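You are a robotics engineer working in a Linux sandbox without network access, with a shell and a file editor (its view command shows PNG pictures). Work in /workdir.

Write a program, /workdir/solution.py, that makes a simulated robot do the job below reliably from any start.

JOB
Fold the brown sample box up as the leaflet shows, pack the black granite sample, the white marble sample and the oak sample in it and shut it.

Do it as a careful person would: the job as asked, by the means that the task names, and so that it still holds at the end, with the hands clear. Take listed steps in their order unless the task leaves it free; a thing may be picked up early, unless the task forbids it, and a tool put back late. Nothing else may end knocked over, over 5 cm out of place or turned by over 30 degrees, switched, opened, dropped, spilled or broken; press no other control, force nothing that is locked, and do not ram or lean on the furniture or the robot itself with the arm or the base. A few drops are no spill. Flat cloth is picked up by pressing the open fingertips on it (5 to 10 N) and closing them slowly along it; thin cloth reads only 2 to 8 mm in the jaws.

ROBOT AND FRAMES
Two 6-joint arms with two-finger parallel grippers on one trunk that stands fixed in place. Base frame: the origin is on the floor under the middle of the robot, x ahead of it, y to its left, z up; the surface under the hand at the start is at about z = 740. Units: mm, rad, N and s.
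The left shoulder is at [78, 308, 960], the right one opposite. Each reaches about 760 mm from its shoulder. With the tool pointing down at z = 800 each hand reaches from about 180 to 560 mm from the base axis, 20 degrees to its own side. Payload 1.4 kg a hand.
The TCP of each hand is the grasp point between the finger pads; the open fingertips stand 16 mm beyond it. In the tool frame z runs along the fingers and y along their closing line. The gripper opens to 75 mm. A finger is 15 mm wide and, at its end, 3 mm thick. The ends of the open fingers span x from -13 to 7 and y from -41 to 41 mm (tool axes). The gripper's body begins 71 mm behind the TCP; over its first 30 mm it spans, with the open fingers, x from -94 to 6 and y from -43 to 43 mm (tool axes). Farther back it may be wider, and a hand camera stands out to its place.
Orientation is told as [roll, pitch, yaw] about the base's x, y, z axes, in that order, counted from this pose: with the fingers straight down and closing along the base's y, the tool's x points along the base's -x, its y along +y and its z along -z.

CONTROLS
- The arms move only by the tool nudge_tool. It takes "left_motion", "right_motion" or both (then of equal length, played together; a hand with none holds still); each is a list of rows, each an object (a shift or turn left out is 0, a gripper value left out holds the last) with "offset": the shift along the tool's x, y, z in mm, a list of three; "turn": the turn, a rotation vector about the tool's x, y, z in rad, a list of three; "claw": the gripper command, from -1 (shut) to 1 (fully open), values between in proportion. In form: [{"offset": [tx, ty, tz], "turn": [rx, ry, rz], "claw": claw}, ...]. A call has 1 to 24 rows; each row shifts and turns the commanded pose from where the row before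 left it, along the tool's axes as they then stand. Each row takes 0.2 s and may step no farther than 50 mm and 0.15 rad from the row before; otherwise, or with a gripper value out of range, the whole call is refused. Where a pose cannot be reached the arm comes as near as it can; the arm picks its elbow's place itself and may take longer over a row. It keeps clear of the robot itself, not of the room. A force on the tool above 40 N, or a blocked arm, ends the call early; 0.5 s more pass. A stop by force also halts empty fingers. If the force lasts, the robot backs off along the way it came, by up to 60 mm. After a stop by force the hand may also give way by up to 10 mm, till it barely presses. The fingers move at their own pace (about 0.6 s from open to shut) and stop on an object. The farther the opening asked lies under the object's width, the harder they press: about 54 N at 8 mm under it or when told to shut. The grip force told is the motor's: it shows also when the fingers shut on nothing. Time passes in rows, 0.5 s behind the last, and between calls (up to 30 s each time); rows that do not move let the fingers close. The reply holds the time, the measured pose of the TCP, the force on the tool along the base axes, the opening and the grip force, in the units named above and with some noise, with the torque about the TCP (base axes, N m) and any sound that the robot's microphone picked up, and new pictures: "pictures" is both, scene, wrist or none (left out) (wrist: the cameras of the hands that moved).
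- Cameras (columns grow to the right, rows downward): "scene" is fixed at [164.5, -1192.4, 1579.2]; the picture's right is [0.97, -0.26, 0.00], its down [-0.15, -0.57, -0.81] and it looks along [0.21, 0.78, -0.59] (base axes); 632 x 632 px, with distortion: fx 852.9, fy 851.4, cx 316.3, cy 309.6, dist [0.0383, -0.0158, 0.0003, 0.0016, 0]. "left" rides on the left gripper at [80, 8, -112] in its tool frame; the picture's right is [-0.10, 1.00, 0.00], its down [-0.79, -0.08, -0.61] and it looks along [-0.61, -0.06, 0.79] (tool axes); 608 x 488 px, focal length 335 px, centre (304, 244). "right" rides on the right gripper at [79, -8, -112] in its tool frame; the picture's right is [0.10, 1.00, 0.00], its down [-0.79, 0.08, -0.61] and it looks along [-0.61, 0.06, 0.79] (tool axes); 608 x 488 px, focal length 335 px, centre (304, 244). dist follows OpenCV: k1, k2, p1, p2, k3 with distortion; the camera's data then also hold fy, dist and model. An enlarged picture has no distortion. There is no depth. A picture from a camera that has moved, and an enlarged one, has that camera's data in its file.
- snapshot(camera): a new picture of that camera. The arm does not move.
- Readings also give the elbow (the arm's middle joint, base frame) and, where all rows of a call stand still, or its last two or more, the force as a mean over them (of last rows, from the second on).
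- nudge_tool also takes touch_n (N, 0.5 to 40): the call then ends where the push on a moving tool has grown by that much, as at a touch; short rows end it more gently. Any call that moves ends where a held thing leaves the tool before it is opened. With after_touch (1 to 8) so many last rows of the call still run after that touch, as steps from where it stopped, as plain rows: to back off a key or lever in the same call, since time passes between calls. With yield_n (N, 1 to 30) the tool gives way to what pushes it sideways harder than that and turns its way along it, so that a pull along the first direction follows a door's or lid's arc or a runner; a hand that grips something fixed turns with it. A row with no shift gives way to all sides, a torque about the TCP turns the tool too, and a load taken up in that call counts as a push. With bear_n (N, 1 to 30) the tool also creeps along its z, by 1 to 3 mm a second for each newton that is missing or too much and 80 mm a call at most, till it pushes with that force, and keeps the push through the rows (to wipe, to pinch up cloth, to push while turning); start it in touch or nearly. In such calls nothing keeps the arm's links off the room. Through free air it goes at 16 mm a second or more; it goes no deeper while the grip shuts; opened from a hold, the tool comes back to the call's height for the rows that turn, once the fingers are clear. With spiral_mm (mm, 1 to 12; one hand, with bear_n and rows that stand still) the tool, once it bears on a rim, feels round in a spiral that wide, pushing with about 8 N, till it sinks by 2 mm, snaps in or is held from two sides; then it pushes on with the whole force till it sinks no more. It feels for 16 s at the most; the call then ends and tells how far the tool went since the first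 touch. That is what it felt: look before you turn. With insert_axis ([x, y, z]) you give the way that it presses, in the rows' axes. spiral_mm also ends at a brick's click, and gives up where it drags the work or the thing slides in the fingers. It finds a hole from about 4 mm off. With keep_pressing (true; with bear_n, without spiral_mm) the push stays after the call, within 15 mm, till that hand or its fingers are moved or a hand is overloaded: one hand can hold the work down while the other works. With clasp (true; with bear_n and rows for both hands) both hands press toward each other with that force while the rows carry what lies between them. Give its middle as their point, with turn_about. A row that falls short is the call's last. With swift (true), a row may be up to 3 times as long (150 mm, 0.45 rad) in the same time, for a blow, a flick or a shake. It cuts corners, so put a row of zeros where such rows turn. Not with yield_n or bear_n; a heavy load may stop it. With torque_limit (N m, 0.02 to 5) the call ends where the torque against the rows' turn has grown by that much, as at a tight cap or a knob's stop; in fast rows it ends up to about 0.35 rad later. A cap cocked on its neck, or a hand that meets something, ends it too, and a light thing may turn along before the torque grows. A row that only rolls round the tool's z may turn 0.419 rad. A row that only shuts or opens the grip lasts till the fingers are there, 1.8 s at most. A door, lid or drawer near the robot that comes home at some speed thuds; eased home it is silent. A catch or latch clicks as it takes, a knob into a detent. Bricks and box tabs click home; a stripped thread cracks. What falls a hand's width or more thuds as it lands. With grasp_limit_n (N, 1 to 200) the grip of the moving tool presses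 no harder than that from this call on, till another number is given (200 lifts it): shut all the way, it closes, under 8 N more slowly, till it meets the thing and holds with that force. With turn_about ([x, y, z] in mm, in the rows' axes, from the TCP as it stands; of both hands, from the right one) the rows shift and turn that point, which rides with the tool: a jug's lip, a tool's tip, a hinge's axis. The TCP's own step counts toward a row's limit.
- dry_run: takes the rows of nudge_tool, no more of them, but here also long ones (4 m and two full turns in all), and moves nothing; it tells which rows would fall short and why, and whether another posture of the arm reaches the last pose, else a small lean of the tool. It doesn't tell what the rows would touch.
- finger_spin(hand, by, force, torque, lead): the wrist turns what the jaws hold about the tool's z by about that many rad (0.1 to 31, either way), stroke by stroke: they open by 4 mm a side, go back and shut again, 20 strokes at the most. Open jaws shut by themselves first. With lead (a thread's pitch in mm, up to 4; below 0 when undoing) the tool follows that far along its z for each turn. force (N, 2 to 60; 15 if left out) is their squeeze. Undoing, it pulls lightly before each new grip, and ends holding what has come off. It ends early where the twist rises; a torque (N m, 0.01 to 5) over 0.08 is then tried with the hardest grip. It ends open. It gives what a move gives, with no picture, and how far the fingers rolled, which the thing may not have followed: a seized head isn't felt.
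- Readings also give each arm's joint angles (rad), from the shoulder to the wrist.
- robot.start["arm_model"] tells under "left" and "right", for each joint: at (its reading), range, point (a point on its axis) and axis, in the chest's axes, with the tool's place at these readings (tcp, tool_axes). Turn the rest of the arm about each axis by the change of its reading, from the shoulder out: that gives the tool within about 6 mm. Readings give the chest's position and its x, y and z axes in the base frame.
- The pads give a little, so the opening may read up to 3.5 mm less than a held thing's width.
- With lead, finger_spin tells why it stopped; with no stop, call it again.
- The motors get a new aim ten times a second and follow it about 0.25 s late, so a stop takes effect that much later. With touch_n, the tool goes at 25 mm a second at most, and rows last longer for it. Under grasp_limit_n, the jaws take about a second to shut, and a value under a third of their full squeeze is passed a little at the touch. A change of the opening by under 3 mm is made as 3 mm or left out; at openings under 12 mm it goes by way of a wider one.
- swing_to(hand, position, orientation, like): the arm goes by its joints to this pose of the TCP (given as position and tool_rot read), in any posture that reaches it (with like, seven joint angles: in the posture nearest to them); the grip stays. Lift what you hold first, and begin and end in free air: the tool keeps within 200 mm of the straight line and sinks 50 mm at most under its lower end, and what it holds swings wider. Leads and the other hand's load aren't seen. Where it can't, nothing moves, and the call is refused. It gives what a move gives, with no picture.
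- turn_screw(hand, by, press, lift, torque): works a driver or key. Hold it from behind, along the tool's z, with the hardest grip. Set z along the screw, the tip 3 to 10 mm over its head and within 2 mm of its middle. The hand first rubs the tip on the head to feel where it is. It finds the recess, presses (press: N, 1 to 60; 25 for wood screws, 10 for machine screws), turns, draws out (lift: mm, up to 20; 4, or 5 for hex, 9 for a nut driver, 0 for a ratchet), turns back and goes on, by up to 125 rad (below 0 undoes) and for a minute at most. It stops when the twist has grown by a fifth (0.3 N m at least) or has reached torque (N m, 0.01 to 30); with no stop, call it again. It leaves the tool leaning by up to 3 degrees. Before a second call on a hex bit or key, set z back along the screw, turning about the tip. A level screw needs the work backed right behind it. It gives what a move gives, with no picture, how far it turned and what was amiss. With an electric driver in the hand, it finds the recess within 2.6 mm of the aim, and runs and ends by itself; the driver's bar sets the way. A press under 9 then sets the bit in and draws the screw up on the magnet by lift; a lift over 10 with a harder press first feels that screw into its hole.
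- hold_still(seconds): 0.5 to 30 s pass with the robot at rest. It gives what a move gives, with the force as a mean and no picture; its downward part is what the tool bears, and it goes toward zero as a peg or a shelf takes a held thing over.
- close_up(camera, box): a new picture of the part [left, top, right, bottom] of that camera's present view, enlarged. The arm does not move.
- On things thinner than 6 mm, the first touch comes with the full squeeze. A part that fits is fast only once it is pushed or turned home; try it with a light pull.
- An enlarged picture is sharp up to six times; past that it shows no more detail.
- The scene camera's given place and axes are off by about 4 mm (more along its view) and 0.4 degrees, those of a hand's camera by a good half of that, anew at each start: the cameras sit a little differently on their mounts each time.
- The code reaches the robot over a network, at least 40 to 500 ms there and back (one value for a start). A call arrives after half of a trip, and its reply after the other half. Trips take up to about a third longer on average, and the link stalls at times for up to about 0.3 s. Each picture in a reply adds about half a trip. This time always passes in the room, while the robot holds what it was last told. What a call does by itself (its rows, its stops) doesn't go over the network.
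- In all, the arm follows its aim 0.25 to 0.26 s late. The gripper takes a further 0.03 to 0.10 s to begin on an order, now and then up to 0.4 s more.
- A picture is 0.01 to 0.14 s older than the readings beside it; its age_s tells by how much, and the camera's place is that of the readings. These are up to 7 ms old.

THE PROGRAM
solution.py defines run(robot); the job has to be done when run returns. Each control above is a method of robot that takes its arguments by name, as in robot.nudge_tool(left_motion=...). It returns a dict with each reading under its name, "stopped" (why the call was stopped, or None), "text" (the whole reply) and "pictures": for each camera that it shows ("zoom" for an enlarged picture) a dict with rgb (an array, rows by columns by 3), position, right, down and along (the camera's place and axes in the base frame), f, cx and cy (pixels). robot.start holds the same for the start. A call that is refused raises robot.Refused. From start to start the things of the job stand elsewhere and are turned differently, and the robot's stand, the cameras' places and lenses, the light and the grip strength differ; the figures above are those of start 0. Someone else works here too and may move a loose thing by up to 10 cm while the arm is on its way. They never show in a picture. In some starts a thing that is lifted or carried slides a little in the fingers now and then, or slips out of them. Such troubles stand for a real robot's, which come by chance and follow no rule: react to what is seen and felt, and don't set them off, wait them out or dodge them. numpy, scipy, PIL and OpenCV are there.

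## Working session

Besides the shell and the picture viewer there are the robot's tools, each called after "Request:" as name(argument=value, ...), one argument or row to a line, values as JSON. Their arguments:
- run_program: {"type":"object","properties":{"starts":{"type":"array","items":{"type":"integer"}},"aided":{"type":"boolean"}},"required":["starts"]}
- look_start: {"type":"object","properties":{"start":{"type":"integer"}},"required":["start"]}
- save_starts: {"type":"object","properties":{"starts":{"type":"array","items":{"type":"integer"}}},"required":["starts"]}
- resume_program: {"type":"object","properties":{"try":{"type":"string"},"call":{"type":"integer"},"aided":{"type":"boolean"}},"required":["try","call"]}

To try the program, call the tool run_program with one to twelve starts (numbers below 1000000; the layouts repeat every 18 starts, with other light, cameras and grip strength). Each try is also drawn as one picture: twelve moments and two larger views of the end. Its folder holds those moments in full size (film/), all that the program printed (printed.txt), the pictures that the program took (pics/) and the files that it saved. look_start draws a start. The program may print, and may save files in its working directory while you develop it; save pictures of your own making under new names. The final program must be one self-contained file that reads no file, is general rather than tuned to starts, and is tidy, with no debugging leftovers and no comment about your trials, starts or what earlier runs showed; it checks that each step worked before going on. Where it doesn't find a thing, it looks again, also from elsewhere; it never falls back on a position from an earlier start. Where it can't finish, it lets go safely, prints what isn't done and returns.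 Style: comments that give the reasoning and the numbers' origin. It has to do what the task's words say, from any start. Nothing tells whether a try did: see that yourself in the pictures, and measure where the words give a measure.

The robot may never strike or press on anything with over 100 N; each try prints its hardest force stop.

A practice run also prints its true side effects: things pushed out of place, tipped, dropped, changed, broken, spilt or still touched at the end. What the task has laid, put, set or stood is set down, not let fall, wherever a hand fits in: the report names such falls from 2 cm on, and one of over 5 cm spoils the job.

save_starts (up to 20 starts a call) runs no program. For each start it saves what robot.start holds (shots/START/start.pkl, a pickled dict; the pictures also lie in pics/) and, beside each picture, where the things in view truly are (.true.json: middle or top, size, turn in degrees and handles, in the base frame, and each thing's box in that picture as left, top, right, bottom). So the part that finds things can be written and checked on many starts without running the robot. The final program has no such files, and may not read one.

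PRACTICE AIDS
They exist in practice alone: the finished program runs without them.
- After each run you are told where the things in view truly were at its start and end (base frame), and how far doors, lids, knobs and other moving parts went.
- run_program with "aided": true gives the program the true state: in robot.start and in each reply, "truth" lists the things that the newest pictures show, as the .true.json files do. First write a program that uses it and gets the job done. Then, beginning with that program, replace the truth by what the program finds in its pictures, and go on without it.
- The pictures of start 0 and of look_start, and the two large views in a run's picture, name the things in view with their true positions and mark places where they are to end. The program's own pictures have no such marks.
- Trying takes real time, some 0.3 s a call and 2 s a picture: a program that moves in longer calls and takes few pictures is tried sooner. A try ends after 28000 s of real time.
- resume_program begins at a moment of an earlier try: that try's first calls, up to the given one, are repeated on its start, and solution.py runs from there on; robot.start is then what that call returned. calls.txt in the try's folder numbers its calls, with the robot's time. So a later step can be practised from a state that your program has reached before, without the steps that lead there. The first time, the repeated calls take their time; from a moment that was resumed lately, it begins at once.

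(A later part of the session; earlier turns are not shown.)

```bash
cd /workdir && cat src/c_rig.py src/d_box.py
```

```text
# ---------------------------------------------------------------- both arms
TABLE = 740.0  # given; calibrate() refers all heights to the table as the cameras see it


def block(centre, half, R=np.eye(3)):
    return A(centre, float), A(half, float), R


PLATE = block([-20, 0, 823], [168, 430, 23])  # what the arms stand on


def distance(C, r, centre, half, R):
    """Least distance of spheres from a block."""
    d = np.maximum(np.abs((C - centre) @ R) - half, 0)
    return (np.sqrt(dot(d, d)) - r).min(-1)


PACE = A([400, 400, 400, 300, 250, 250])  # about how far the hand goes for a rad of each joint


def claw_of(width):
    return width / 37.5 - 1


def other(h):
    return "left" if h == "right" else "right"


class Failed(Exception):
    """A step didn't work: let go, look and try again."""


class Moved(Exception):
    """The thing isn't where the move was planned for: plan it again."""


class Rig:
    """Both arms, and what is known of the room and of the job."""
    def __init__(self, robot):
        self.robot = robot
        self.arms = {h: Arm(h, robot.start) for h in HANDS}
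        self.leaflet = []
        self.rng = np.random.default_rng(0)
        self.box = self.firm = self.clear = None
        # Poses of the samples yet to be taken; creases that may have moved since the last look, with their ranges; finished
        # steps.
        self.samples, self.loose, self.done = {}, {}, set()
        self.setbacks, self.lost_at = 0, None
        self.clicked = self.rechecked = False

    def call(self, name, **kw):
        try:
            r = getattr(self.robot, name)(**kw)
        except self.robot.Refused as refusal:
            raise Failed("%s was refused: %s" % (name, refusal))
        if "left_position" in r:
            for arm in self.arms.values():
                arm.read(r)
            self.clicked |= "click" in r["text"]
        return r

    def anchor(self, h):
        """Rows are relative to a commanded pose that is never told; swing_to sets it outright."""
        arm = self.arms[h]
        q = arm.q.copy()
        p, R = arm.fk(q)
        try:
            self.call("swing_to", hand=h, position=(p - TIP * R[:, 2]).tolist(), orientation=to_rpy(R).tolist(),
                      like=np.insert(q, 2, 0).tolist())
        except Failed:
            return
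        arm.resync()
        arm.cmd, arm.synced = q, True

    def play(self, tracks, rest=1, **kw):
        """Move the hands together. tracks: hand -> list of (joints, claw, push), one a row; the last is held for rest more rows."""
        n = max(len(t) for t in tracks.values()) + rest
        tracks = {h: list(t) + [t[-1]] * (n - len(t)) for h, t in tracks.items()}
        cmds = {}
        for h, t in tracks.items():
            arm = self.arms[h]
            cmds[h] = A([arm.cmd] + [arm.command(q, f) for q, c, f in t])
            arm.cmd, arm.claw, arm.push = cmds[h][-1], *t[-1][1:]
        rows, step_of = {h: [] for h in tracks}, []
        for i in range(n):
            # A row may step 50 mm and 0.15 rad, and a call has 24 rows at most.
            for parts in range(1, 99):
                new = {h: self.arms[h].rows(np.linspace(q[i], q[i + 1], parts + 1), tracks[h][i][1]) for h, q in cmds.items()}
                if all(np.linalg.norm(r["offset"]) < 48 and np.linalg.norm(r["turn"]) < 0.145 for rs in new.values() for r in rs):
                    break
            step_of += [i] * parts
            for h in tracks:
                rows[h] += new[h]
        size = math.ceil(len(step_of) / math.ceil(len(step_of) / 24))
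        for i in range(0, len(step_of), size):
            r = self.call("nudge_tool", **{h + "_motion": rs[i:i + size] for h, rs in rows.items()}, **kw)
            if r["stopped"] or "out of reach" in r["text"]:
                pressing = {h: [(arm.aim, arm.claw, arm.push)] for h, arm in self.arms.items() if arm.push is not None}
                for arm in self.arms.values():
                    arm.resync()
                if "left the tool" not in r["text"]:
                    raise Failed("the move was cut short")
                # A card edge that slides on a pad is taken for a lost load. Go on from that row; the caller checks the jaws.
                row = re.search(r"in row (\d+)", r["text"])
                k = step_of[min(i + (int(row[1]) - 1 if row else size), len(step_of) - 1)]
                return self.play(pressing | {h: t[k:] for h, t in tracks.items()}, rest=0, **kw)

    def line(self, h, poses, step=8.0, claw=None, push=None):
        """Track that takes the fingertips in straight lines through poses [(tip, R), ...]."""
        arm = self.arms[h]
        p, R = arm.true(arm.aim)
        claw = arm.claw if claw is None else claw
        ps, Rs = [], []
        for p1, R1 in poses:
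            w = logr(R1 @ R.T)
            n = max(1, math.ceil(max(np.linalg.norm(p1 - p), np.linalg.norm(w) * 200) / step - 0.01))
            ps += [p + (p1 - p) * k / n for k in range(1, n + 1)]
            Rs += [rv(w * k / n) @ R for k in range(1, n + 1)]
            p, R = A(p1, float), R1
        q = arm.ik(A(ps), A(Rs))[0]
        return [(qk, claw, push) for qk in np.clip(q, arm.lim[:, 0], arm.lim[:, 1])]

    def go(self, h, p, R, step=8.0, claw=None, push=None, **kw):
        return self.play({h: self.line(h, [(A(p, float), R)], step, claw, push)}, **kw)

    def standing(self):
        """Blocks for what stands on the table: the leaflet, and the samples till it is their turn."""
        samples = [] if "back wall" in self.done else self.samples.values()
        return self.leaflet + [block([x, y, TABLE + 16], [30, 25, 16], Rz(turn)) for x, y, turn in samples]

    def gap(self, h, q, width, others=None, blocks=(), fingers=True, fixed=True):
        """Least distance from the arm at q to the other arm (at others: joints and width), the plate and the blocks."""
        C, r = self.arms[h].balls(q, width)
        mate = self.arms[other(h)]
        out = np.full(C.shape[:-2], 999.0)
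        for qo, wo in [(mate.aim, mate.width)] if others is None else others:
            Co, ro = mate.balls(qo, wo)
            d2 = dot(C, C)[..., None] + dot(Co, Co)[..., None, :] - 2 * C @ np.swapaxes(Co, -1, -2)
            # The margins here and below are those at which the robot's own guard cuts a move short (dry_run tells them).
            out = np.minimum(out, (np.sqrt(np.maximum(d2, 0)) - r[:, None] - ro).min((-1, -2)) - 20)
        if fixed:
            arm, n = self.arms[h], None if fingers else -2 * len(FINGER_BALLS)
            gaps = [out, distance(C[..., 6:, :], r[6:], *PLATE) - 25,
                    distance(C[..., 13:, :], r[13:], *block(arm.base - 15 * EZ, 20 * EZ)) - 70]
            C = arm.balls(q + arm.cal[:6], width)[0][..., 6:, :] + arm.cal[15:18]
            gaps += [distance(C, r[6:], *part) for part in self.standing()] + [distance(C[..., :n, :], r[6:n], *part) for part in blocks]
            out = np.min(gaps, axis=0)
        return out

    def routes(self, h, goal, width, blocks=()):
        """Joint paths to goal that keep 12 mm clear, or as clear as its ends: straight, or by random via points."""
        arm = self.arms[h]
        start = arm.aim
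        blocks = [block([0, 0, TABLE - 20], [2000, 2000, 45]), *blocks]
        need = min(12, self.gap(h, A([start, goal]), width, blocks=blocks).min() - 2)

        def free(a, b):
            t = np.linspace(0, 1, 24)[:, None, None]
            return self.gap(h, a + t * (b - a), width, blocks=blocks).min(0) >= need
        if free(start[None], goal[None])[0]:
            yield [goal]
        for spread in (0.2, 0.35, 0.5, 0.7):
            t = self.rng.uniform(0, 1, (60, 1))
            via = np.clip(start + t * (goal - start) + self.rng.normal(0, spread, (60, 6)), arm.lim[:, 0] + 0.1, arm.lim[:, 1] - 0.1)
            first, second = via[free(start[None], via)], via[free(via, goal[None])]
            options = [[a, goal] for a in first if (a == second).all(1).any()]
            if not options and len(second):
                options = [[a, b, goal] for a in first[:12] for b in second[free(a[None], second)]]
            yield from sorted(options, key=lambda o: np.linalg.norm(np.diff([start] + o, axis=0) * PACE, axis=1).sum())[:3]

    def travel(self, h, goal, claw=None, blocks=(), rest=1):
        """Take an arm to a posture through free air, by the first route that the robot finds no fault with."""
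        arm = self.arms[h]
        claw = arm.claw if claw is None else claw
        if not arm.synced:
            self.anchor(h)
        arm.trim *= 0.5
        # The robot's guard goes by the opening that the jaws have when a call begins.
        if claw < arm.claw and self.gap(h, goal, arm.width) < 15:
            self.play({h: [(arm.aim, claw, None)]}, rest=2)
        for route in self.routes(h, goal, max(arm.width, (claw + 1) * 37.5), blocks):
            path = [arm.aim]
            for q in route:
                path += list(np.linspace(path[-1], q, 2 + int((np.abs(q - path[-1]) * PACE).max() / 35))[1:])
            few = A([arm.cmd] + path[:0:-math.ceil(len(path) / 24)][::-1])
            if "fall short" not in self.call("dry_run", **{h + "_motion": arm.rows(few, claw)})["text"]:
                return self.play({h: [(q, claw, None) for q in path[1:]]}, rest=rest)
        raise Failed("no free way for the %s arm" % h)

    def error(self, h):
        """How far the fingertips are held off their aim. The joints are springs, so this is the sense of touch."""
        arm = self.arms[h]
        return arm.tip() - arm.true(arm.aim)[0]


# ---------------------------------------------------------------- the box
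# Box frame: origin on the table under the middle of the base, y toward the front wall, x away from the robot.
CARD = 3.0
# The blank's die line, measured in pictures of it; the near half mirrors the far one.
SHAPES = {  # name: parent, middle of the crease, way out from it, outline; all as they lie in the flat blank
    "base": (None, (0, 0), (0, 1), [(-91.5, -81.5), (91.5, -81.5), (91.5, 81.5), (-91.5, 81.5)]),
    "front": ("base", (0, 81.5), (0, 1), [(-92.5, 81.5), (92.5, 81.5), (92.5, 128.5), (-92.5, 128.5)]),
    "top": ("front", (0, 128.5), (0, 1), [(-88.2, 128.5), (88.2, 128.5), (88.2, 135.5), (-88.2, 135.5)]),
    "inner": ("top", (0, 135.5), (0, 1), [(-88.2, 135.5), (88.2, 135.5), (85.4, 181.3), (-85.4, 181.3)]),
    "back": ("base", (0, -81.5), (0, -1), [(-91, -128.5), (91, -128.5), (91, -81.5), (-91, -81.5)]),
    "lid": ("back", (0, -128.5), (0, -1), [(-86.8, -281.8), (86.8, -281.8), (86.8, -128.5), (-86.8, -128.5)]),
    "flap": ("lid", (0, -281.8), (0, -1), [(-70, -319.6), (70, -319.6), (81.5, -281.8), (-81.5, -281.8)]),
    "far side": ("base", (91.5, 0), (1, 0), [(91.5, -78.5), (138, -78.5), (138, 78.5), (91.5, 78.5)]),
    "far front ear": ("far side", (115, 78), (0, 1), [(94.6, 78), (136, 78), (136, 119), (126, 138.8), (94.6, 138.8)]),
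    "far back ear": ("far side", (115, -78), (0, -1), [(94.6, -131.5), (126, -131.5), (136, -112.5), (136, -78), (94.6, -78)]),
    "far wing": ("lid", (86.5, -205), (1, 0), [(86.5, -275), (125, -259.8), (125, -177.3), (119.3, -165.6), (110.3, -150.5),
                                               (102, -140.5), (93.3, -135.2), (86.5, -135)]),
}
SHAPES |= {name.replace("far", "near"): (parent.replace("far", "near"), (-at[0], at[1]), (-out[0], out[1]),
                                         [(-x, y) for x, y in outline[::-1]])
           for name, (parent, at, out, outline) in SHAPES.items() if "far" in name}


class Panel:
    """A panel's own axes: u out from its crease, v along the crease, w the way it folds (the face inside the box)."""

    def __init__(self, name):
        self.parent, at, out, outline = SHAPES[name]
        self.at = A([*at, CARD / 2])
        self.axes = np.c_[A([*out, 0.0]), A([-out[1], out[0], 0.0]), EZ]
        self.outline = (A(outline) - at) @ self.axes[:2, :2]
        self.lo, self.hi = self.outline.min(0), self.outline.max(0)
        self.length = self.hi[0]


PANELS = {name: Panel(name) for name in SHAPES}
NAMES = list(PANELS)
SIDES, WINGS = ("far side", "near side"), ("far wing", "near wing")
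EARS = ("far back ear", "near back ear", "far front ear", "near front ear")
# The folds that the tabs hold once they are in their slots.
LATCHED = {"front": 89.4, "top": 88, "inner": 91.5, "far side": 89, "near side": 89, "far front ear": 90, "near front ear": 90}


class Box:
    """Where the box stands (x, y, turn in degrees) and how far each crease is folded."""

    def __init__(self, pose, angles=None):
        self.pose = A(pose, float)
        self.angles = {name: 0.0 for name in PANELS} | (angles or {})
        self.o, self.R = A([pose[0], pose[1], TABLE]), Rz(pose[2])
        self.frames = {}
        for name, panel in PANELS.items():
            if panel.parent:
                o, R = self.frames[panel.parent]
                parent = PANELS[panel.parent]
                o, R = o + R @ ((panel.at - parent.at) @ parent.axes), R @ parent.axes.T
            else:
                o, R = self.o + panel.at, self.R
            self.frames[name] = o, R @ panel.axes @ Ry(-self.angles[name])
        self.origins, self.axes = (A(part) for part in zip(*self.frames.values()))

    def folded(self, angles):
        return Box(self.pose, self.angles | angles)

    def at(self, x, y, z=0.0):
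        return self.o + self.R @ [x, y, z]

    def on(self, name, u, v=0.0, w=0.0):
        o, R = self.frames[name]
        return o + R @ [u, v, w]

    def blocks(self, without=()):
        """The panels that stand up from the table."""
        out = []
        for name, panel in PANELS.items():
            if name not in without and self.on(name, panel.length)[2] > TABLE + 8:
                out.append(block(self.on(name, *(panel.lo + panel.hi) / 2), [*(panel.hi - panel.lo) / 2, CARD / 2], self.frames[name][1]))
        return out
```

```bash
cd /workdir && cat src/h_track.py src/k_stance.py src/l_site.py
```

```text
# ---------------------------------------------------------------- keeping track of the box
# How far a calibrated camera may still be off (shift, turn): in the room, and from its own fingers.
SLACK = np.r_[1.5, 1.5, 1.5, np.radians([0.4, 0.4, 0.4])]
OWN_SLACK = np.r_[0.3, 0.3, 1.5, np.radians([0.3, 0.3, 0.1])]


def spread_of(loose, pose=(10, 10, 3)):
    """For refine(): how far the box's pose and each crease may be off."""
    return np.r_[pose, [(loose[name][1] - loose[name][0]) / 4 if name in loose else 1.0 for name in NAMES]]


def agreement(views, box, panels):
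    """How well the pictures show these panels' edges, and how much brown the whole box covers (25 pixels count as an edge point)."""
    score = 0
    for view in views:
        shape = np.zeros_like(view.open)
        for origin, axes, panel in zip(box.origins, box.axes, PANELS.values()):
            cv2.fillConvexPoly(shape, view.project(origin + panel.outline @ axes[:, :2].T).astype(np.int32), 1)
        score += Edges(view, box, panels).support().sum() + cv2.mean(view.card, shape)[0] * cv2.countNonZero(shape) / 25
    return score


def outline_share(view, box):
    """The share of the box's outline against the table that a picture shows where it should be."""
    e = Edges(view, box)
    hits = e.support()[e.seen & ~e.backed] > 0
    return (hits.sum() + 4) / (len(hits) + 5)


def fit_from(views, box, loose, reach, capture):
    """The box as the pictures show it, if it has slid by up to reach and its loose creases {name: (from, to)} have moved."""
    for view in views:
        view.p, view.R = view.home
    # First the pose, from the panels that are about where they were; then crease by crease; then all of it together.
    wide = [name for name in loose if np.ptp(loose[name]) > 45]
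    known = ~MOVES_WITH[:, [NAMES.index(name) for name in wide]].any(1)
    step = max(6, reach / 8)
    shifts, turns = np.arange(-reach, reach + 1, step), np.linspace(-1, 1, 2 * int(reach / step) + 1) * reach / 3
    pose = search(outline_parts(views, box, known), box.pose + pose_grid(shifts, shifts, turns), step, 150)[0]
    box = refine(views, Box(pose, box.angles), spread_of({}), [SLACK] * len(views), np.geomspace(capture, 3, 4).round(), known)[0]
    chained = [(PANELS[name].parent, name) for name in wide if PANELS[name].parent in wide]
    for names in chained + [(name,) for name in loose] * min(2, len(loose)):
        angles = pose_grid(*(np.arange(loose[name][0], loose[name][1] + 1, 3 if len(names) == 1 else 7) for name in names))
        moving = MOVES_WITH[:, NAMES.index(names[0])]
        box = max((box.folded(dict(zip(names, each))) for each in angles), key=lambda b: agreement(views, b, moving))
    return refine(views, box, spread_of(loose), [SLACK] * len(views), (4, 3, 2.5, 2.5))[0]


def fit_box(views, expected, loose):
    """The best of several fits that search ever more widely, and the share of its outline that each picture shows."""
    fits = []
    for reach, capture, good in ((24, 6, 0.93), (48, 12, 0.85), (120, 9, 0.5), (240, 12, 0)):
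        box = fit_from(views, expected, loose, reach, capture)
        fits.append((box, [outline_share(view, box) for view in views], [(view.p, view.R) for view in views]))
        if min(fits[-1][1]) > good:
            break
    box, shares, cameras = max(fits, key=lambda fit: sum(fit[1]))
    for view, camera in zip(views, cameras):
        view.p, view.R = camera
    return box, shares


def information(camera, box):
    """What a picture tells of the box's pose and creases, given that the camera's own place is a little uncertain."""
    e = Edges(camera, box)
    J, K = (part / (2.5 * e.noise()[:, None]) for part in e.slopes())
    return J.T @ J - J.T @ K @ np.linalg.solve(K.T @ K + np.diag(SLACK ** -2), K.T @ J)


def doubt(H, loose):
    """How many times over the box is less well known than is needed: 1.5 mm, 0.6 degrees, and 1.5 degrees at a crease."""
    sigma = np.sqrt(np.diag(np.linalg.inv(H + np.diag(spread_of(loose) ** -2))))
    return np.log(np.maximum(1, sigma / np.r_[1.5, 1.5, 0.6, [1.5] * len(NAMES)])).sum()


def best_view(rig, box, views, loose):
    """A picture (in a list) from where it adds most to the others, for the least travel."""
    H = sum(information(view, box) for view in views)
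    target = np.mean([box.o] + [box.on(name, PANELS[name].length / 2) for name in loose], axis=0)
    still = [name for name, moves in zip(NAMES, MOVES_WITH[:, [NAMES.index(name) for name in loose]].any(1)) if not moves]
    blocks = box.blocks() + [part for t in np.linspace(0, 1, 5)
                             for part in box.folded({name: np.interp(t, (0, 1), loose[name]) for name in loose}).blocks(still)]
    options = []
    for h, arm in rig.arms.items():
        q = viewpoints(rig, h, target, (230, 400), blocks, 55)
        way = (np.abs(q - arm.aim) * PACE).max(1) + 500 * (rig.gap(h, q, 75, fixed=False) < 20)
        for k in np.argsort(way * rig.rng.uniform(0.3, 1, len(q)))[:25]:
            camera = Camera(rig, h, q[k])
            alike = any(np.linalg.norm(camera.p - view.p) < 100 for view in views)
            options.append((doubt(H + information(camera, box), loose) + way[k] / 1500 + alike, h, q[k]))
    for cost, h, q in sorted(options, key=lambda option: option[0])[:6]:
        for view in look_from(rig, h, [q], blocks):
            return [view]
    return []


def look(rig, expected, loose, hands=()):
    """Find out how the box stands after a move that should have left it as expected.

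    The hands named take a picture from where they are; up to four more are taken from elsewhere, till the fit is good and sure.
    """
    fixed = LATCHED if rig.clicked else {}
    rig.box = expected = expected.folded(fixed)
    rig.loose = loose = {name: limits for name, limits in loose.items() if name not in fixed}
    box, views, shares = expected, [View(rig, h) for h in hands], [0]
    for attempt in range(4):
        views += best_view(rig, box, views, loose)
        if len(views) > 1:
            box, shares = fit_box(views, expected, loose)
            if min(shares) > 0.85 and doubt(sum(information(view, box) for view in views), loose) < 0.3 + 0.6 * len(loose):
                break
            # A poor fit may come from a crease that wasn't meant to move.
            if attempt and np.mean(shares) < 0.85:
                loose = {name: (max(0, angle - 22), angle + 22) for name, angle in expected.angles.items()
                         if name != "base" and name not in fixed} | loose
            if np.mean(shares) < 0.6:
                box = expected
    if np.mean(shares) < 0.6:
        raise Failed("the box isn't to be seen as it should be")
    rig.box, rig.loose = Box(box.pose, expected.angles | {name: max(0, box.angles[name]) for name in loose}), {}
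    return rig.box


def glance(rig, h, loose):
    """A last look from the hand that hovers over its work: it finds the box as that hand's own fingers will meet it."""
    view = View(rig, h)
    box = refine([view], rig.box, spread_of({}, (2, 2, 0.5)), [OWN_SLACK], (12, 8, 5, 3, 2.5))[0]
    # If the box isn't there, look for it. Found unmoved, it was only this picture that was poor: then go ahead the next time.
    if outline_share(view, box) < 0.7 and not rig.rechecked:
        before = rig.box.pose
        rig.rechecked = np.linalg.norm((look(rig, rig.box, {}, [h]).pose - before) * [1, 1, 3]) < 6
        raise Moved
    rig.rechecked, rig.loose = False, loose
    rig.box = Box(box.pose, rig.box.angles)
    return rig.box


# ---------------------------------------------------------------- choosing how to stand
# Points along the four edges of the shut fingers from the tips up (measured in close-ups).
SHUT_FINGERS = A([(x, side * np.interp(d, [0, 26, 65], [3, 6.3, 20]), -d)
                  for d in np.arange(0, 50, 0.5) for x in (6.5, -6.2 - 0.87 * d) for side in (1, -1)])


def lowest(R):
    """How far the middle of the fingertips stands over their lowest corner."""
    return 6.4 * np.abs(R[..., 2, 0]) + 3 * np.abs(R[..., 2, 1])


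def against(box, name, u, v, R):
    """Where the shut fingertips are when they lie behind (u, v) of a panel and touch its outer face or its edge."""
    panel = PANELS[name]
    P = SHUT_FINGERS @ np.swapaxes(R, -1, -2) @ box.frames[name][1] + [u, v, 0]
    behind = (P[..., 0] <= panel.length) & (P[..., 1] >= panel.lo[1]) & (P[..., 1] <= panel.hi[1])
    return box.on(name, u, v, -CARD / 2) - (P[..., 2] * behind).max(-1)[..., None] * box.frames[name][1][:, 2]


def strain(rig, h, q, room, width, blocks=(), near=(), press=0):
    """Cost of arm postures: joints near their limits, a nearly straight elbow, and little room to the body, the table and the
    panels.

    All costs are on one scale, on which a degree of needless tilt counts about 0.5. They rise steeply where a move would fail.
    """
    floor = block([0, 0, TABLE - 50], [2000, 2000, 50])
    gap = np.minimum(rig.gap(h, q, width, (), blocks), rig.gap(h, q, width, (), [floor, *near], fingers=False))
    if press:
        gap = np.minimum(gap, rig.gap(h, rig.arms[h].pressing(q, press), width, ()) + 5)
    return (400 * np.maximum(0, 0.2 - room) + 2000 * np.maximum(0, 0.03 - room) + 70 * np.maximum(0, 1 - q[..., 2])
            + 2 * np.maximum(0, 15 - gap) + 20 * np.maximum(0, 3 - gap))


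AWKWARD = 100  # a move that costs more is out of reach


def whim(rig, n):
    """A little chance in the costs of n options, which grows with each setback: what has failed is then tried another way."""
    return 5 * min(rig.setbacks, 4) * rig.rng.uniform(0, 1, n)


def stance(rig, path, tools, own, spots, blocks, near, width=0.0, hold_width=60.0):
    """Choose the hand that works, which of the ways (path and tools, with their own costs) it takes, and where and how the other holds.

    blocks are kept clear of the working fingers too, near only of the rest of that hand.
    """
    spot, turn, tilt = pose_grid(range(len(spots)), range(0, 360, 15), (-30, -15, 0, 15, 30)).T
    Rh = rots(EZ, turn) @ rots(EY, tilt) @ DOWN
    ph = spots[spot.astype(int)] + lowest(Rh)[:, None] * EZ
    # The holding fingers stand 30 mm to either side: card that overhangs the table would tip up under them.
    footing = 4 * np.maximum(0, 50 - look_up(rig.firm, ph)) + 2 * np.maximum(0, 65 - look_up(rig.clear, ph))
    own, best = own + whim(rig, len(own)), (math.inf,)
    for h in HANDS:
        arm, mate = rig.arms[h], rig.arms[other(h)]
        q, room = arm.ik(path, tools)
        ways = np.argsort(own + 400 * np.maximum(0, 0.2 - room.min(1)))[:80]
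        q, cost = q[ways], own[ways] + strain(rig, h, q[ways], room[ways], width, blocks, near).max(1)
        qh, room = mate.ik(ph, Rh)
        holds = np.flatnonzero(room >= min(0.1, room.max()))
        hold = strain(rig, mate.name, qh[holds], room[holds], hold_width, [*blocks, *near], press=16)
        hold = hold + (footing + 0.3 * np.abs(tilt))[holds]
        qh = A([qh[holds], mate.pressing(qh[holds], 16)])
        for i in np.argsort(cost)[:40]:
            fair, crowded = np.flatnonzero(cost[i] + hold < best[0]), np.zeros(len(holds))
            for posture in q[i]:
                if len(fair):
                    gap = rig.gap(mate.name, qh[:, fair], hold_width, [(posture, width)], fixed=False).min(0)
                    crowded[fair] = np.maximum(crowded[fair], 0.5 * np.maximum(0, 40 - gap) + 20 * np.maximum(0, 10 - gap))
                    fair = fair[cost[i] + hold[fair] + crowded[fair] < best[0]]
            if len(fair):
                k = fair[np.argmin((hold + crowded)[fair])]
                best = cost[i] + hold[k] + crowded[k], h, ways[i], (ph[holds[k]], Rh[holds[k]])
    return best


def patch(box, name, us, vs):
    """Places on a flat panel for the holding hand."""
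    return A([box.on(name, u, v, CARD / 2) for u in us for v in vs])


def leaning(e, lean, tilt, flip):
    """Jaws closing along e; the tool's top leans toward e by lean, and about e by tilt."""
    return rv(cross(EZ, e) * math.radians(lean)) @ rv(e * math.radians(tilt)) @ np.c_[cross(e * flip, -EZ), e * flip, -EZ]


def choose(rig, options, poses, cost, width, blocks=(), near=(), hands=HANDS, press=0, lift=0):
    """The cost, the hand, the option and the postures that strain an arm least. poses and cost are functions of an option.

    With lift, the hand must also be able to stand that high over the first and the last pose.
    """
    table = [poses(*option) for option in options]
    p, R = A([[p for p, R in row] for row in table]), A([[R for p, R in row] for row in table])
    if lift:
        p, R = np.concatenate([p, p[:, [0, -1]] + lift * EZ], 1), np.concatenate([R, R[:, [0, -1]]], 1)
    own, best = A([cost(*option) for option in options]) + whim(rig, len(options)), None
    for h in hands:
        q, room = rig.arms[h].ik(p, R)
        total = own + strain(rig, h, q, room, width, blocks, near, press).max(1)
        if best is None or total.min() < best[0]:
            best = total.min(), h, options[total.argmin()], q[total.argmin()]
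    return best


# ---------------------------------------------------------------- where to work
# The arms can't work all round the box, so it is slid to where each fold can be made. A job gives the cost of such places.
def footprint(box):
    """Points every 30 mm round all panels."""
    return np.vstack([np.linspace(box.on(name, *a), box.on(name, *b), 2 + int(np.linalg.norm(b - a) / 30))[1:]
                      for name, panel in PANELS.items() for a, b in zip(panel.outline, np.roll(panel.outline, 1, 0))])


def job(hands, table, own, feet, press=0):
    """What a job costs for a stack of poses of the box. table: for each way to do it, the tool's poses in the box's frame."""
    def cost(rig, poses):
        p = placed(poses, A([[p for p, R in row] for row in table]))
        R = np.einsum("bij,okjl->bokil", rots(EZ, poses[:, 2]), A([[R for p, R in row] for row in table]))
        best = np.full(len(poses), 500.0)
        for h in hands:
            q, room = rig.arms[h].ik(p, R)
            rough = own + 400 * np.maximum(0, 0.2 - room).max(-1)
            fair = np.nonzero(rough < np.minimum(70, rough.min(1, keepdims=True) + 15))
            np.minimum.at(best, fair[0], own[fair[1]] + strain(rig, h, q[fair], room[fair], 70, press=press).max(-1))
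        return best + 3 * np.maximum(0, 15 - look_up(rig.firm, placed(poses, feet)).min(1))
    return cost


def anywhere(rig, poses):
    return np.zeros(len(poses))


def stroke_job(name):
    o, Rp = Box([0, 0, 0]).frames[name]
    e = Rp[:, 0]
    options = [(v, tilt, flip) for v in (-15, 15) for tilt in (-10, 0, 10) for flip in (1, -1)]
    table = [[(o + v * Rp[:, 1] - 20 * e + flip * R[:, 1] * w / 2 + 2 * EZ, R)
              for R, w in ((leaning(e, 4, tilt, flip), 75), (leaning(e, -42, tilt, flip), 50))] for v, tilt, flip in options]
    return job(HANDS, table, A([0.9 * abs(tilt) for v, tilt, flip in options]), A([o - 35 * e, o - 10 * e]), 20)


def upright_job(side):
    box = Box([0, 0, 0], {side: 80})
    table = [[(p + lift * EZ, R) for lift in (0, 55)] for p, R in (wall_grip(box, side, -3, *grip) for grip in GRIPS)]
    return job(HANDS, table, A([0.3 * abs(tilt) for v, tilt, flip in GRIPS]), A([[0, 0, TABLE]]))


def pack_job():
    options = [(tilt * flip, flip) for tilt in (0, -20) for flip in (1, -1)]
    table = [[(A([*place, TABLE + z]), leaning(EY, 0, *o)) for place, z in zip(PLACES.values(), (10, 80, 80))] for o in options]
    return job(["left"], table, A([0.5 * abs(tilt) for tilt, flip in options]), A([[0, 0, TABLE]]))


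def both_hands(x, y, turn, skew=(0, 0)):
    """A job for two hands: the ranges of the box's pose in which stance() finds room for both arms."""
    def cost(rig, poses):
        lo, hi = A([x, y, turn]).T
        skewed = poses - np.outer((poses[:, :2] - [350, 0]) @ skew, EZ)
        feet = placed(poses, pose_grid((-65, 65), (-80, 80), [TABLE]))
        return (np.abs(skewed - np.clip(skewed, lo, hi)) @ [1, 1, 3] + 0.07 * np.maximum(0, -80 - poses[:, 1])
                + 3 * np.maximum(0, 10 - look_up(rig.firm, feet).min(1)))
    return cost


def either(first, second_best):
    return lambda rig, poses: np.minimum(first(rig, poses), second_best(rig, poses) + 20)


# Ranges of x, y and turn; the range of the turn shifts with x and y by the last two numbers (degrees a mm).
EARS_JOB = both_hands((350, 390), (-205, 30), (-11, -4), (0, 0.035))
ROLL_JOB = either(both_hands((285, 400), (-160, 60), (4, 9), (0.26, -0.04)),
                  both_hands((275, 375), (-235, -100), (12, 19), (0.08, 0)))
LID_JOB = both_hands((320, 430), (-200, 75), (0, 12))


def site(rig, box, job, effort, later, turn, elsewhere):
    """The pose of the box, not far from its present one, from which a job (and if cheaply, the later ones) is best done.

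    On its way the box stays on the table and clear of other things. effort gives the exact cost of the move for a box; turn tells
    whether the box can be turned; elsewhere asks for a change of place.
    """
    edge = footprint(Box([0, 0, 0], box.angles))
    now = look_up(rig.clear, placed(box.pose[None], edge)).min()

    def ranked(d):
        d = np.vstack([np.zeros(3), d if turn else d[d[:, 2] == 0]])
        cost = 0.03 * np.linalg.norm(d * [1, 1, 3], axis=1) + 8 * d.any(1) + 40 * elsewhere * (np.linalg.norm(d * [1, 1, 3], axis=1) < 30)
        for t in (1, 0.75, 0.5, 0.25):
            way = placed(box.pose + t * d, edge)
            cost = cost + 3 * np.maximum(0, 50 - look_up(rig.firm, way.mean(1)))
            cost = cost + 2 * np.maximum(0, (15 if t == 1 else min(now, 8)) - look_up(rig.clear, way).min(1)) * d.any(1)
            d, cost = d[cost < cost.min() + 60], cost[cost < cost.min() + 60]
        for weight, limit, each in [(1, 500, job)] + [(0.3, 30, each) for each in later]:
            cost = cost + weight * np.minimum(each(rig, box.pose + d), limit)
            keep = np.argsort(cost)[:600]
            d, cost = d[keep], cost[keep]
        return d, cost
    coarse = ranked(pose_grid(range(-180, 181, 20), range(-360, 361, 30), np.arange(-90, 91, 7.5)))[0]
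    fine = coarse[:4, None] + pose_grid((-10, 0, 10), range(-20, 21, 10), (-2.5, 0, 2.5))
    tried = []
    for d, cost in zip(*ranked(np.vstack([coarse[:200], *fine]))):
        if len(tried) == 20 or tried and cost > min(tried)[0]:
            break
        if all(np.linalg.norm((d - before) * [1, 1, 4]) > 22 for total, *before in tried):
            tried.append((cost + max(0, effort(Box(box.pose + d, box.angles)) - 30), *d))
    return box.pose + min(tried)[1:]
```

```bash
cd /workdir && sed -n 1,290p src/m_moves.py
```

```text
# ---------------------------------------------------------------- small moves
def withdraw(rig, h, height=75):
    """Straight up, till the fingertips are over the walls; at the end of the arm's reach the tool tips outward."""
    arm = rig.arms[h]
    p, R = arm.true(arm.aim)
    if p[2] < TABLE + height - 5:
        rig.play({h: rig.line(h, [(p + 4 * EZ, R)], step=4) + rig.line(h, [above(arm, p, R, TABLE + height - p[2])], step=15)}, rest=0)


def above(arm, p, R, lift):
    """A pose lifted by so much, and tipped outward as little as is needed to reach it: the wrist can't point down from high up."""
    Rs = rots(unit(cross(p - arm.base, EZ)), np.arange(0, 40, 2.0)) @ R
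    room = arm.ik(p + lift * EZ, Rs)[1]
    return p + lift * EZ, Rs[np.argmax(room >= min(0.04, room.max()))]


def reach(rig, goals, blocks):
    """Bring the hands, one after the other, to goals {hand: (tip, R, claw)}."""
    for h, (p, R, claw) in goals.items():
        arm = rig.arms[h]
        q = arm.ik(*above(arm, p, R, 0))[0]
        move_to(rig, h, q, claw, blocks, stay=h != next(iter(goals)))
        # Friction accounts for 3 mm or so; more means that the robot's commanded pose is no longer the one reckoned here.
        if np.linalg.norm(rig.error(h)) > 6:
            rig.anchor(h)
            rig.play({h: [(q, claw, None)]})


def touch(rig, h, p, R):
    """Set the fingertips down on what lies at p. A push given before they are down would swing the soft wrist aside."""
    arm = rig.arms[h]
    rig.play({h: rig.line(h, [(p + 10 * EZ, R), (p + 7 * EZ, R)], step=15)})
    arm.learn()
    rig.play({h: [(arm.ik(p + k * EZ, R)[0], arm.claw, None) for k in (5, 2.5, 0, -2, -4)]})
    return arm.true()


def hold_down(rig, h, p, R, force=16):
    """Pin the card to the table. The push stays on till the hand is moved; it keeps well under the robot's stop at 40 N."""
    arm, level = rig.arms[h], p[2]
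    p, R = touch(rig, h, p, R)
    if p[2] > level + 8:
        raise Failed("the holding hand doesn't get down to the card")
    rig.play({h: [(arm.ik(p - 1.2 * f * EZ, R)[0], arm.claw, -f * force * EZ) for f in (0.3, 0.7, 1)]}, rest=0)


def clear_of(rig, h, q, blocks):
    """Park the other arm if it is near any of these postures."""
    if rig.gap(h, q, 75, fixed=False).min() < 25:
        park(rig, other(h), blocks)


# Each move from here on is a generator: it plans, yields its cost, and only then acts. So do_step() can ask what it would cost
# with the box elsewhere.
def drag(rig, box, goal):
    """Slide the flat blank along with the fingertips on it: the pads grip card better than the table does."""
    way = np.r_[goal[:2] - box.pose[:2], 0]

    def pose(t, x, turn, tilt):
        R = Rz(turn) @ Ry(tilt) @ DOWN
        return box.at(x, -40, CARD + lowest(R)) + t * way, R
    options = pose_grid((-30, 0, 30), range(0, 360, 30), (-20, 0, 20))
    cost, h, option, q = choose(rig, options, lambda *o: [pose(0, *o), pose(1, *o)],
                                lambda x, turn, tilt: 0.2 * abs(x) + 0.5 * abs(tilt), 60, box.blocks())
    yield cost
    arm = rig.arms[h]
    p, R = pose(0, *option)
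    clear_of(rig, h, q, box.blocks())
    reach(rig, {h: (p + 70 * EZ, R, claw_of(60))}, box.blocks())
    glance(rig, h, {})
    hold_down(rig, h, p, R, 7)
    p, R = arm.true(arm.aim)
    rig.play({h: rig.line(h, [(p + way - 2 * EZ, R)], step=10, push=7 * (0.3 * unit(way) - EZ))})
    rig.play({h: [(arm.ik(*arm.true())[0], arm.claw, -7 * EZ)]})
    withdraw(rig, h)
    look(rig, Box(box.pose + way, box.angles), {}, [h])


def wall_grip(box, wall, lean, v, tilt, flip):
    """Jaws round a wall, 20 mm over its crease."""
    return box.on(wall, 20, v, 3.5 * (wall == "front")), leaning(unit(box.frames[wall][1][:, 2] * [1, 1, 0]), lean, tilt * flip, flip)


GRIPS = [(v, tilt, flip) for v in (-30, 30) for tilt in (-20, 0) for flip in (1, -1)]


def carry(rig, box, goal, walls=(*SIDES, "front")):
    """Take the box by a wall that stands and slide it to the goal. A side wall is set upright on the way."""
    walls = [name for name in walls if box.angles[name] > (35 if name in rig.done else 65) and (name in SIDES or rig.clicked)]

    def pose(t, angle, wall, follow, *grip):
        b = Box(box.pose + t * (goal - box.pose), box.angles | {wall: angle or box.angles[wall]})
        return wall_grip(b, wall, follow * (b.angles[wall] - 90), *grip)

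    def own_cost(wall, follow, v, tilt, flip):
        # follow: how much of the wall's lean the jaws take on. A wall that still wants setting upright is preferred.
        return (0.3 * abs(tilt) + 0.3 * (1 - follow) * (90 - box.angles[wall])
                + (30 * (wall == "front") if rig.clicked else 8 * ("upright " + wall in rig.done)))
    options = [(wall, follow, *grip) for wall in walls for follow in (0, 0.5, 1) for grip in GRIPS]
    if options:
        cost, h, option, q = choose(rig, options, lambda *o: [pose(0, None, *o), pose(0.5, 90, *o), pose(1, 90, *o)],
                                    own_cost, 45, near=box.blocks(), lift=55)
    if not options or cost > AWKWARD and (goal != box.pose)[:2].any():
        yield from drag(rig, box, goal)
        return
    yield cost
    arm, wall = rig.arms[h], option[0]
    p, R = pose(0, None, *option)
    clear_of(rig, h, q, box.blocks())
    reach(rig, {h: (p - 55 * R[:, 2], R, claw_of(40 if box.angles[wall] > 65 else 60))}, box.blocks())
    box = glance(rig, h, {} if rig.clicked else {wall: (30, 90)})
    rig.play({h: rig.line(h, [pose(0, None, *option)], step=15)}, rest=0)
    rig.play({h: [(arm.aim, -1, None)]}, rest=8, grasp_limit_n=10)  # gently: it is only card
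    upright = 90 if rig.clicked else 93
    option = (wall, 1, *option[2:])
    n = math.ceil(np.linalg.norm((goal - box.pose) * [1, 1, 4]) / 16)
    rig.play({h: rig.line(h, [pose(0, upright, *option)], step=15)
              + [(arm.ik(*pose(t, upright, *option))[0], -1, None) for t in np.linspace(0, 1, n + 1)[1:]]}, rest=max(1, 12 - n))
    rig.play({h: [(arm.aim, claw_of(40), None)]}, grasp_limit_n=200)
    withdraw(rig, h)
    if look(rig, Box(goal, box.angles | dict.fromkeys(rig.loose, 81)), rig.loose, [h]).angles[wall] > 75 - 3 * rig.setbacks:
        rig.done.add("upright " + wall)


def set_upright(rig, box, side):
    return carry(rig, box, box.pose, [side])


# ---------------------------------------------------------------- folding
def stroke(rig, box, name, top, dwell, enough):
    """Fold a panel further with one hand, up to the angle top; hold it there for dwell seconds; it is done once it rests at
    enough.

    No finger gets under card that lies flat. So one finger (the heel) stands on the blank inside the crease, the other closes on
    the panel's cut edge, and the hand rolls back over the heel, which lifts the edge. What the crease keeps of that gives the
    next stroke a better hold, till the edge slides up the pad and the closing jaws double the panel over. Each failure changes
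    the heel's place, the lean and the squeeze a little.
    """
    panel = PANELS[name]
    L = panel.length + (name == "top") * PANELS["inner"].length  # the wall's narrow top is worked by the inner wall's edge
    rest = max(0, box.angles[name] + (name == "top") * box.angles["inner"])
    flat = rest < 9 or name == "top"
    edge = L * cosd(rest) + CARD / 2 * sind(rest)  # how far outside the crease the edge stands
    # Where the jaws close along the arm, the wrist is too stiff to settle on both fingers: the lean must be right by itself.
    radial = name in SIDES + WINGS
    inside = min(68 - edge, (16, 16, 20, 20)[rig.setbacks % 4] + 3 * radial if flat else 35)
    wide = min(inside + edge + (7 if flat else 14), 75)
    # The heel stands on 3 mm of card and the outer finger just over the table: about 2 degrees at this opening.
    lean0 = 2.7 if flat and not radial else (2, 2, 2.6, 2, 1.5)[rig.setbacks % 5]

    def crease():
        o, Rp = box.folded(dict.fromkeys(lineage(name), 0)).frames[name]
        return o, Rp[:, 0], Rp[:, 1]

    def pose(v, lean, tilt, flip):
        R = leaning(e, lean, tilt, flip)
        return o + v * along - inside * e + flip * R[:, 1] * wide / 2 + (1.5 + 6.4 * abs(R[2, 0])) * EZ, R
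    o, e, along = crease()
    cost, h, (v, tilt, flip, end), q = choose(
        rig, pose_grid((-15, 0, 15), range(-25, 26, 5), (1, -1), (-44, -39, -34)),
        lambda v, tilt, flip, end: [pose(v, lean, tilt, flip) for lean in (lean0, end)],
        lambda v, tilt, flip, end: 0.1 * abs(v) + 0.9 * abs(tilt) + 2 * (44 + end), wide, box.blocks([name, *lineage(name)]), press=20)
    yield cost
    arm = rig.arms[h]

    def row(lean, width, claw, press, share=1.0, pull=0.0, deep=0.0):
        """The hand rolled about the heel, which bears this share of the press; pull keeps the heel from sliding outward."""
        R = rv(cross(EZ, e) * math.radians(lean)) @ R0
        half = flip * R[:, 1] * width / 2
        return arm.ik(heel + half - deep * EZ, R)[0], claw_of(claw), np.r_[-press * EZ - pull * e, cross(half, share * press * EZ)]
    p, R = pose(v, lean0, tilt, flip)
    clear_of(rig, h, q, box.blocks())
    reach(rig, {h: (p + 72 * EZ, R, claw_of(wide))}, box.blocks())
    box = glance(rig, h, {name: (0, 36 if name == "top" else min(111, 3 * rest + 60))})
    o, e, along = crease()
    p, R0 = touch(rig, h, *pose(v, lean0, tilt, flip))
    heel = p - flip * R0[:, 1] * arm.width / 2
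    # The heel holds by friction (about 0.6), so it presses harder than the jaws squeeze.
    if flat:
        rig.play({h: [row(0, arm.width, claw, 21 * t, 0.5, deep=1.2 * t) for t, claw in ((0.3, wide), (0.7, wide), (1, wide), (1, 0))]},
                 rest=7, grasp_limit_n=(12, 12, 15)[rig.setbacks % 3] + 4 * radial)
    else:
        rig.play({h: [row(0, w, 0, 15 * t, deep=1.2 * t) for w, t in zip(np.linspace(wide, inside + edge, 4), (0.3, 0.7, 1, 1))]},
                 rest=6, grasp_limit_n=7)
    p, R0 = arm.true()
    heel, w = p - flip * R0[:, 1] * arm.width / 2, arm.width
    # Heel, crease and edge make a triangle with two fixed sides, d and L. It gives the jaws' opening at each lean, and at last.
    d, turn = max(0, w - edge) if rest < 50 else (o - heel) @ e, end - lean0
    slope = math.degrees(math.atan2(L * sind(rest), w))

    def width_at(lean):
        return (d * cosd(slope - lean) + math.sqrt(max(0, L * L - (d * sind(slope - lean)) ** 2))) * cosd(slope) + w - d - edge
    last = max(5, d * cosd(end) + L * cosd(top + end) + 2 if top + end <= 90 else (d * sind(top) + 3) / sind(top + end))
    if rest >= 50:
        rig.play({h: [row(lean, x, last, 17, 1, 1) for lean, x in zip(np.linspace(0, turn, 9), np.linspace(w, last, 9))]})
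    elif w < edge - 6:
        turn = 0  # the edge has slipped under the finger
    elif flat:
        # Slowly at first, while the finger has only the lowest millimetre of its pad on the edge.
        rig.play({h: [row(lean, width_at(lean), last, 21) for lean in (0, -1, -3, -6, -9, -12, -15, -18)]}, rest=0)
        turn = turn if arm.width > edge - 3 else -18
        rig.play({h: [row(lean, width_at(lean), last, 21) for lean in np.arange(turn, -17, 5)[::-1]]}, rest=3, grasp_limit_n=12)
    else:
        rig.play({h: [row(lean, width_at(lean), last, 17, 1, 3.5) for lean in np.linspace(0, turn, 10)]}, rest=3)
    if turn and last + 7 < arm.width < L - 8 and not flat:
        rig.play({h: [row(turn, x, last, f) for x, f in zip(np.linspace(arm.width, last, 5), (3, 7, 11, 15, 15))]}, grasp_limit_n=15)
    doubled = turn and arm.width < L - 8 and not flat
    if doubled:
        rig.call("hold_still", seconds=dwell)
    rig.play({h: [row(turn, x, x, 10) for x in np.linspace(arm.width, wide, 4)[1:]]
              + [row(lean, wide, wide, 4) for lean in np.linspace(turn, 0, 4)[1:]]}, rest=0, grasp_limit_n=200)
    withdraw(rig, h)
    box = look(rig, box.folded({name: min(85, 2 * rest + 15)}), rig.loose, [h])
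    if box.angles[name] > enough - (6 + 2 * rig.setbacks if name in SIDES and doubled and rest > 36 else rig.setbacks):
        rig.done.add(name)


def fold_ear(rig, box, name):
    """Sweep an ear round its upright crease with the shut fingers, while the other hand pins the box down.

    From about 160 degrees it springs back to square. The back ears go farther: the back wall would jam on one that stands out.
    """
    panel, top = PANELS[name], 158 + 5 * ("back" in name) + 2 * min(rig.setbacks, 2)
    side, start = panel.parent, box.angles[name]
    v = -6 * np.sign(box.frames[name][1][2, 1])  # below the middle, to bend the side wall less

    def sweep(first, last, n):
        return [box.folded({name: a}) for a in np.linspace(first, last, n)]

    def tip(b, R):
        """The fingers push at first with the longest lever, then safely off the edge; they stay higher than they may sag."""
        p = against(b, name, panel.length - np.interp(b.angles[name], [0, 60], [7, 17]), v, R)
        return np.maximum(p, [-np.inf, -np.inf, TABLE + 14])
    few = sweep(start, top, 5)
    way, tilt = rig.rng.uniform(0, 2 * math.pi, 500), rig.rng.uniform(0, 30, 500)
    tools = rots(np.c_[np.cos(way), np.sin(way), 0 * way], tilt) @ rots(EZ, rig.rng.uniform(0, 360, 500)) @ DOWN
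    # The slanted edge of the fingers overhangs by 41 degrees, so it must not be what pushes.
    slanted = np.maximum(0, -(tools[:, :, 0] @ A([b.frames[name][1][:, 2] for b in few]).T).min(1) - 0.25)
    flats = {"lid": (12, 62, 112), "base": (20 if rig.clicked else 70,), "front": (28,), "inner": (15,)}
    spots = np.vstack([patch(box, flat, us, (-45, 0, 45)) for flat, us in flats.items()])
    spots = spots[(spots[:, 2] < TABLE + 7) & (np.linalg.norm(spots - few[2].on(name, panel.length), axis=1) > 100)]

    def behind(R):
        return tip(box, R) - 12 * unit(box.frames[name][1][:, 2] * [1, 1, 0])
    path = np.stack([behind(tools) + 50 * EZ, behind(tools)] + [tip(b, tools) for b in few[1:]], 1)
    cost, h, k, (ph, Rh) = stance(rig, path, tools[:, None], 0.7 * tilt + 150 * slanted, spots,
                                  box.blocks([name, side]), box.blocks() + few[-1].blocks())
    yield cost
    arm, R = rig.arms[h], tools[k]
    reach(rig, {other(h): (ph + 70 * EZ, Rh, claw_of(60)), h: (behind(R) + 50 * EZ, R, -1)}, box.blocks())
    box = glance(rig, h, {side: (45, 90), name: (0, 120)})
    hold_down(rig, other(h), ph, Rh, 10)
    rig.done.discard("upright " + side)
    # An ear takes about 0.6 N, which would hold the soft wrist back by 3 mm.
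    rig.play({h: rig.line(h, [(behind(R), R)], step=15)
              + [(arm.ik(tip(b, R), R)[0], -1, 0.6 * b.frames[name][1][:, 2])
                 for b in sweep(start, top, math.ceil((top - start) / 11) + 1)]}, rest=12)
    rig.play({h: [(arm.ik(tip(b, R), R)[0], -1, None) for b in sweep(top, 65, 5)]}, rest=0)
    withdraw(rig, h)
    withdraw(rig, other(h))
    if look(rig, box.folded({name: 85, side: 76}), rig.loose, HANDS).angles[name] > (75 if "front" in name else 84) - rig.setbacks:
        rig.done.add(name)


# The front wall is rolled over in one sweep. The leading fingertip gets under the raised inner wall, lifts the front wall
# by it, and turns it down inside, while the jaws open so that the other finger ends outside the front wall.
# Folds of the front wall, its top and the inner wall; the jaws' opening; the tool's outward lean; its push along y and z.
ROLL = A([(0, 4, 0, 0, 38, -1, 0), (2, 22, 4, 0, 38, -.5, 1), (12, 33, 8, 0, 38, -.7, 1), (30, 33, 8, 40, 38, -1, .7),
          (50, 33, 8, 56, 38, -1, 0), (70, 33, 8, 56, 38, -1, -.3), (88, 34, 8, 56, 38, -1, -.6), (89, 52, 12, 56, 32, -.7, -1.5),
          (88, 60, 30, 52, 20, 0, -2.5), (88, 55, 62, 44, 10, .3, -2.5), (88, 55, 85, 36, 4, .5, -2.5), (88, 55, 97, 29, 0, .5, -2)])
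# Once these creases are bent, the outer finger raises the wall instead: y and z of its tip, and the rest as above.
ROLL_AGAIN = A([(142, 6, 75, 38, 0, 0), (128, 6, 75, 38, -1.5, 0), (119, 14, 75, 38, -1.5, 0), (113, 23, 75, 38, -1.5, 0),
                (106, 30, 75, 38, -1.5, 0), (97, 36, 75, 38, -1.5, 0), (88, 41, 75, 38, -2, 0), (84, 45, 66, 38, -2, .5),
                (84, 46, 44, 38, -2, .5), (84, 43, 42, 36, -2, 0), (84, 40, 37, 22, -2, -1), (84, 36, 32, 8, -1.5, -2.5),
                (85, 26, 29, 0, -1, -2)])
# Tilted by 26 degrees along the wall, the gripper comes down on the wall's top with its palm (tool axes, from the fingertips).
# The fingers pinch 60 mm off the wall's middle, so that the palm bears between the two tabs.
PINCH_X, PALM_TILT, PALM = -60, 26, A([-88, 0, -87.0])


def roll_path(box, setbacks):
    """Rows of y and z of the leading fingertip, 12 mm from the inner wall's edge, followed by the last columns of ROLL."""
    if box.angles["top"] + box.angles["inner"] > (70, 70, 70, 58, 82)[setbacks % 5]:
        return A([(y - width * cosd(lean), z + width * sind(lean), width, lean, *push) for y, z, width, lean, *push in ROLL_AGAIN])
    # Creases that are already bent give way sooner.
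    least = [0, 17 + 1.1 * box.angles["top"], 8 + 1.1 * box.angles["inner"]]
    path = [(188, 5, 0, 38, 0, 0)]
    for row in ROLL:
```

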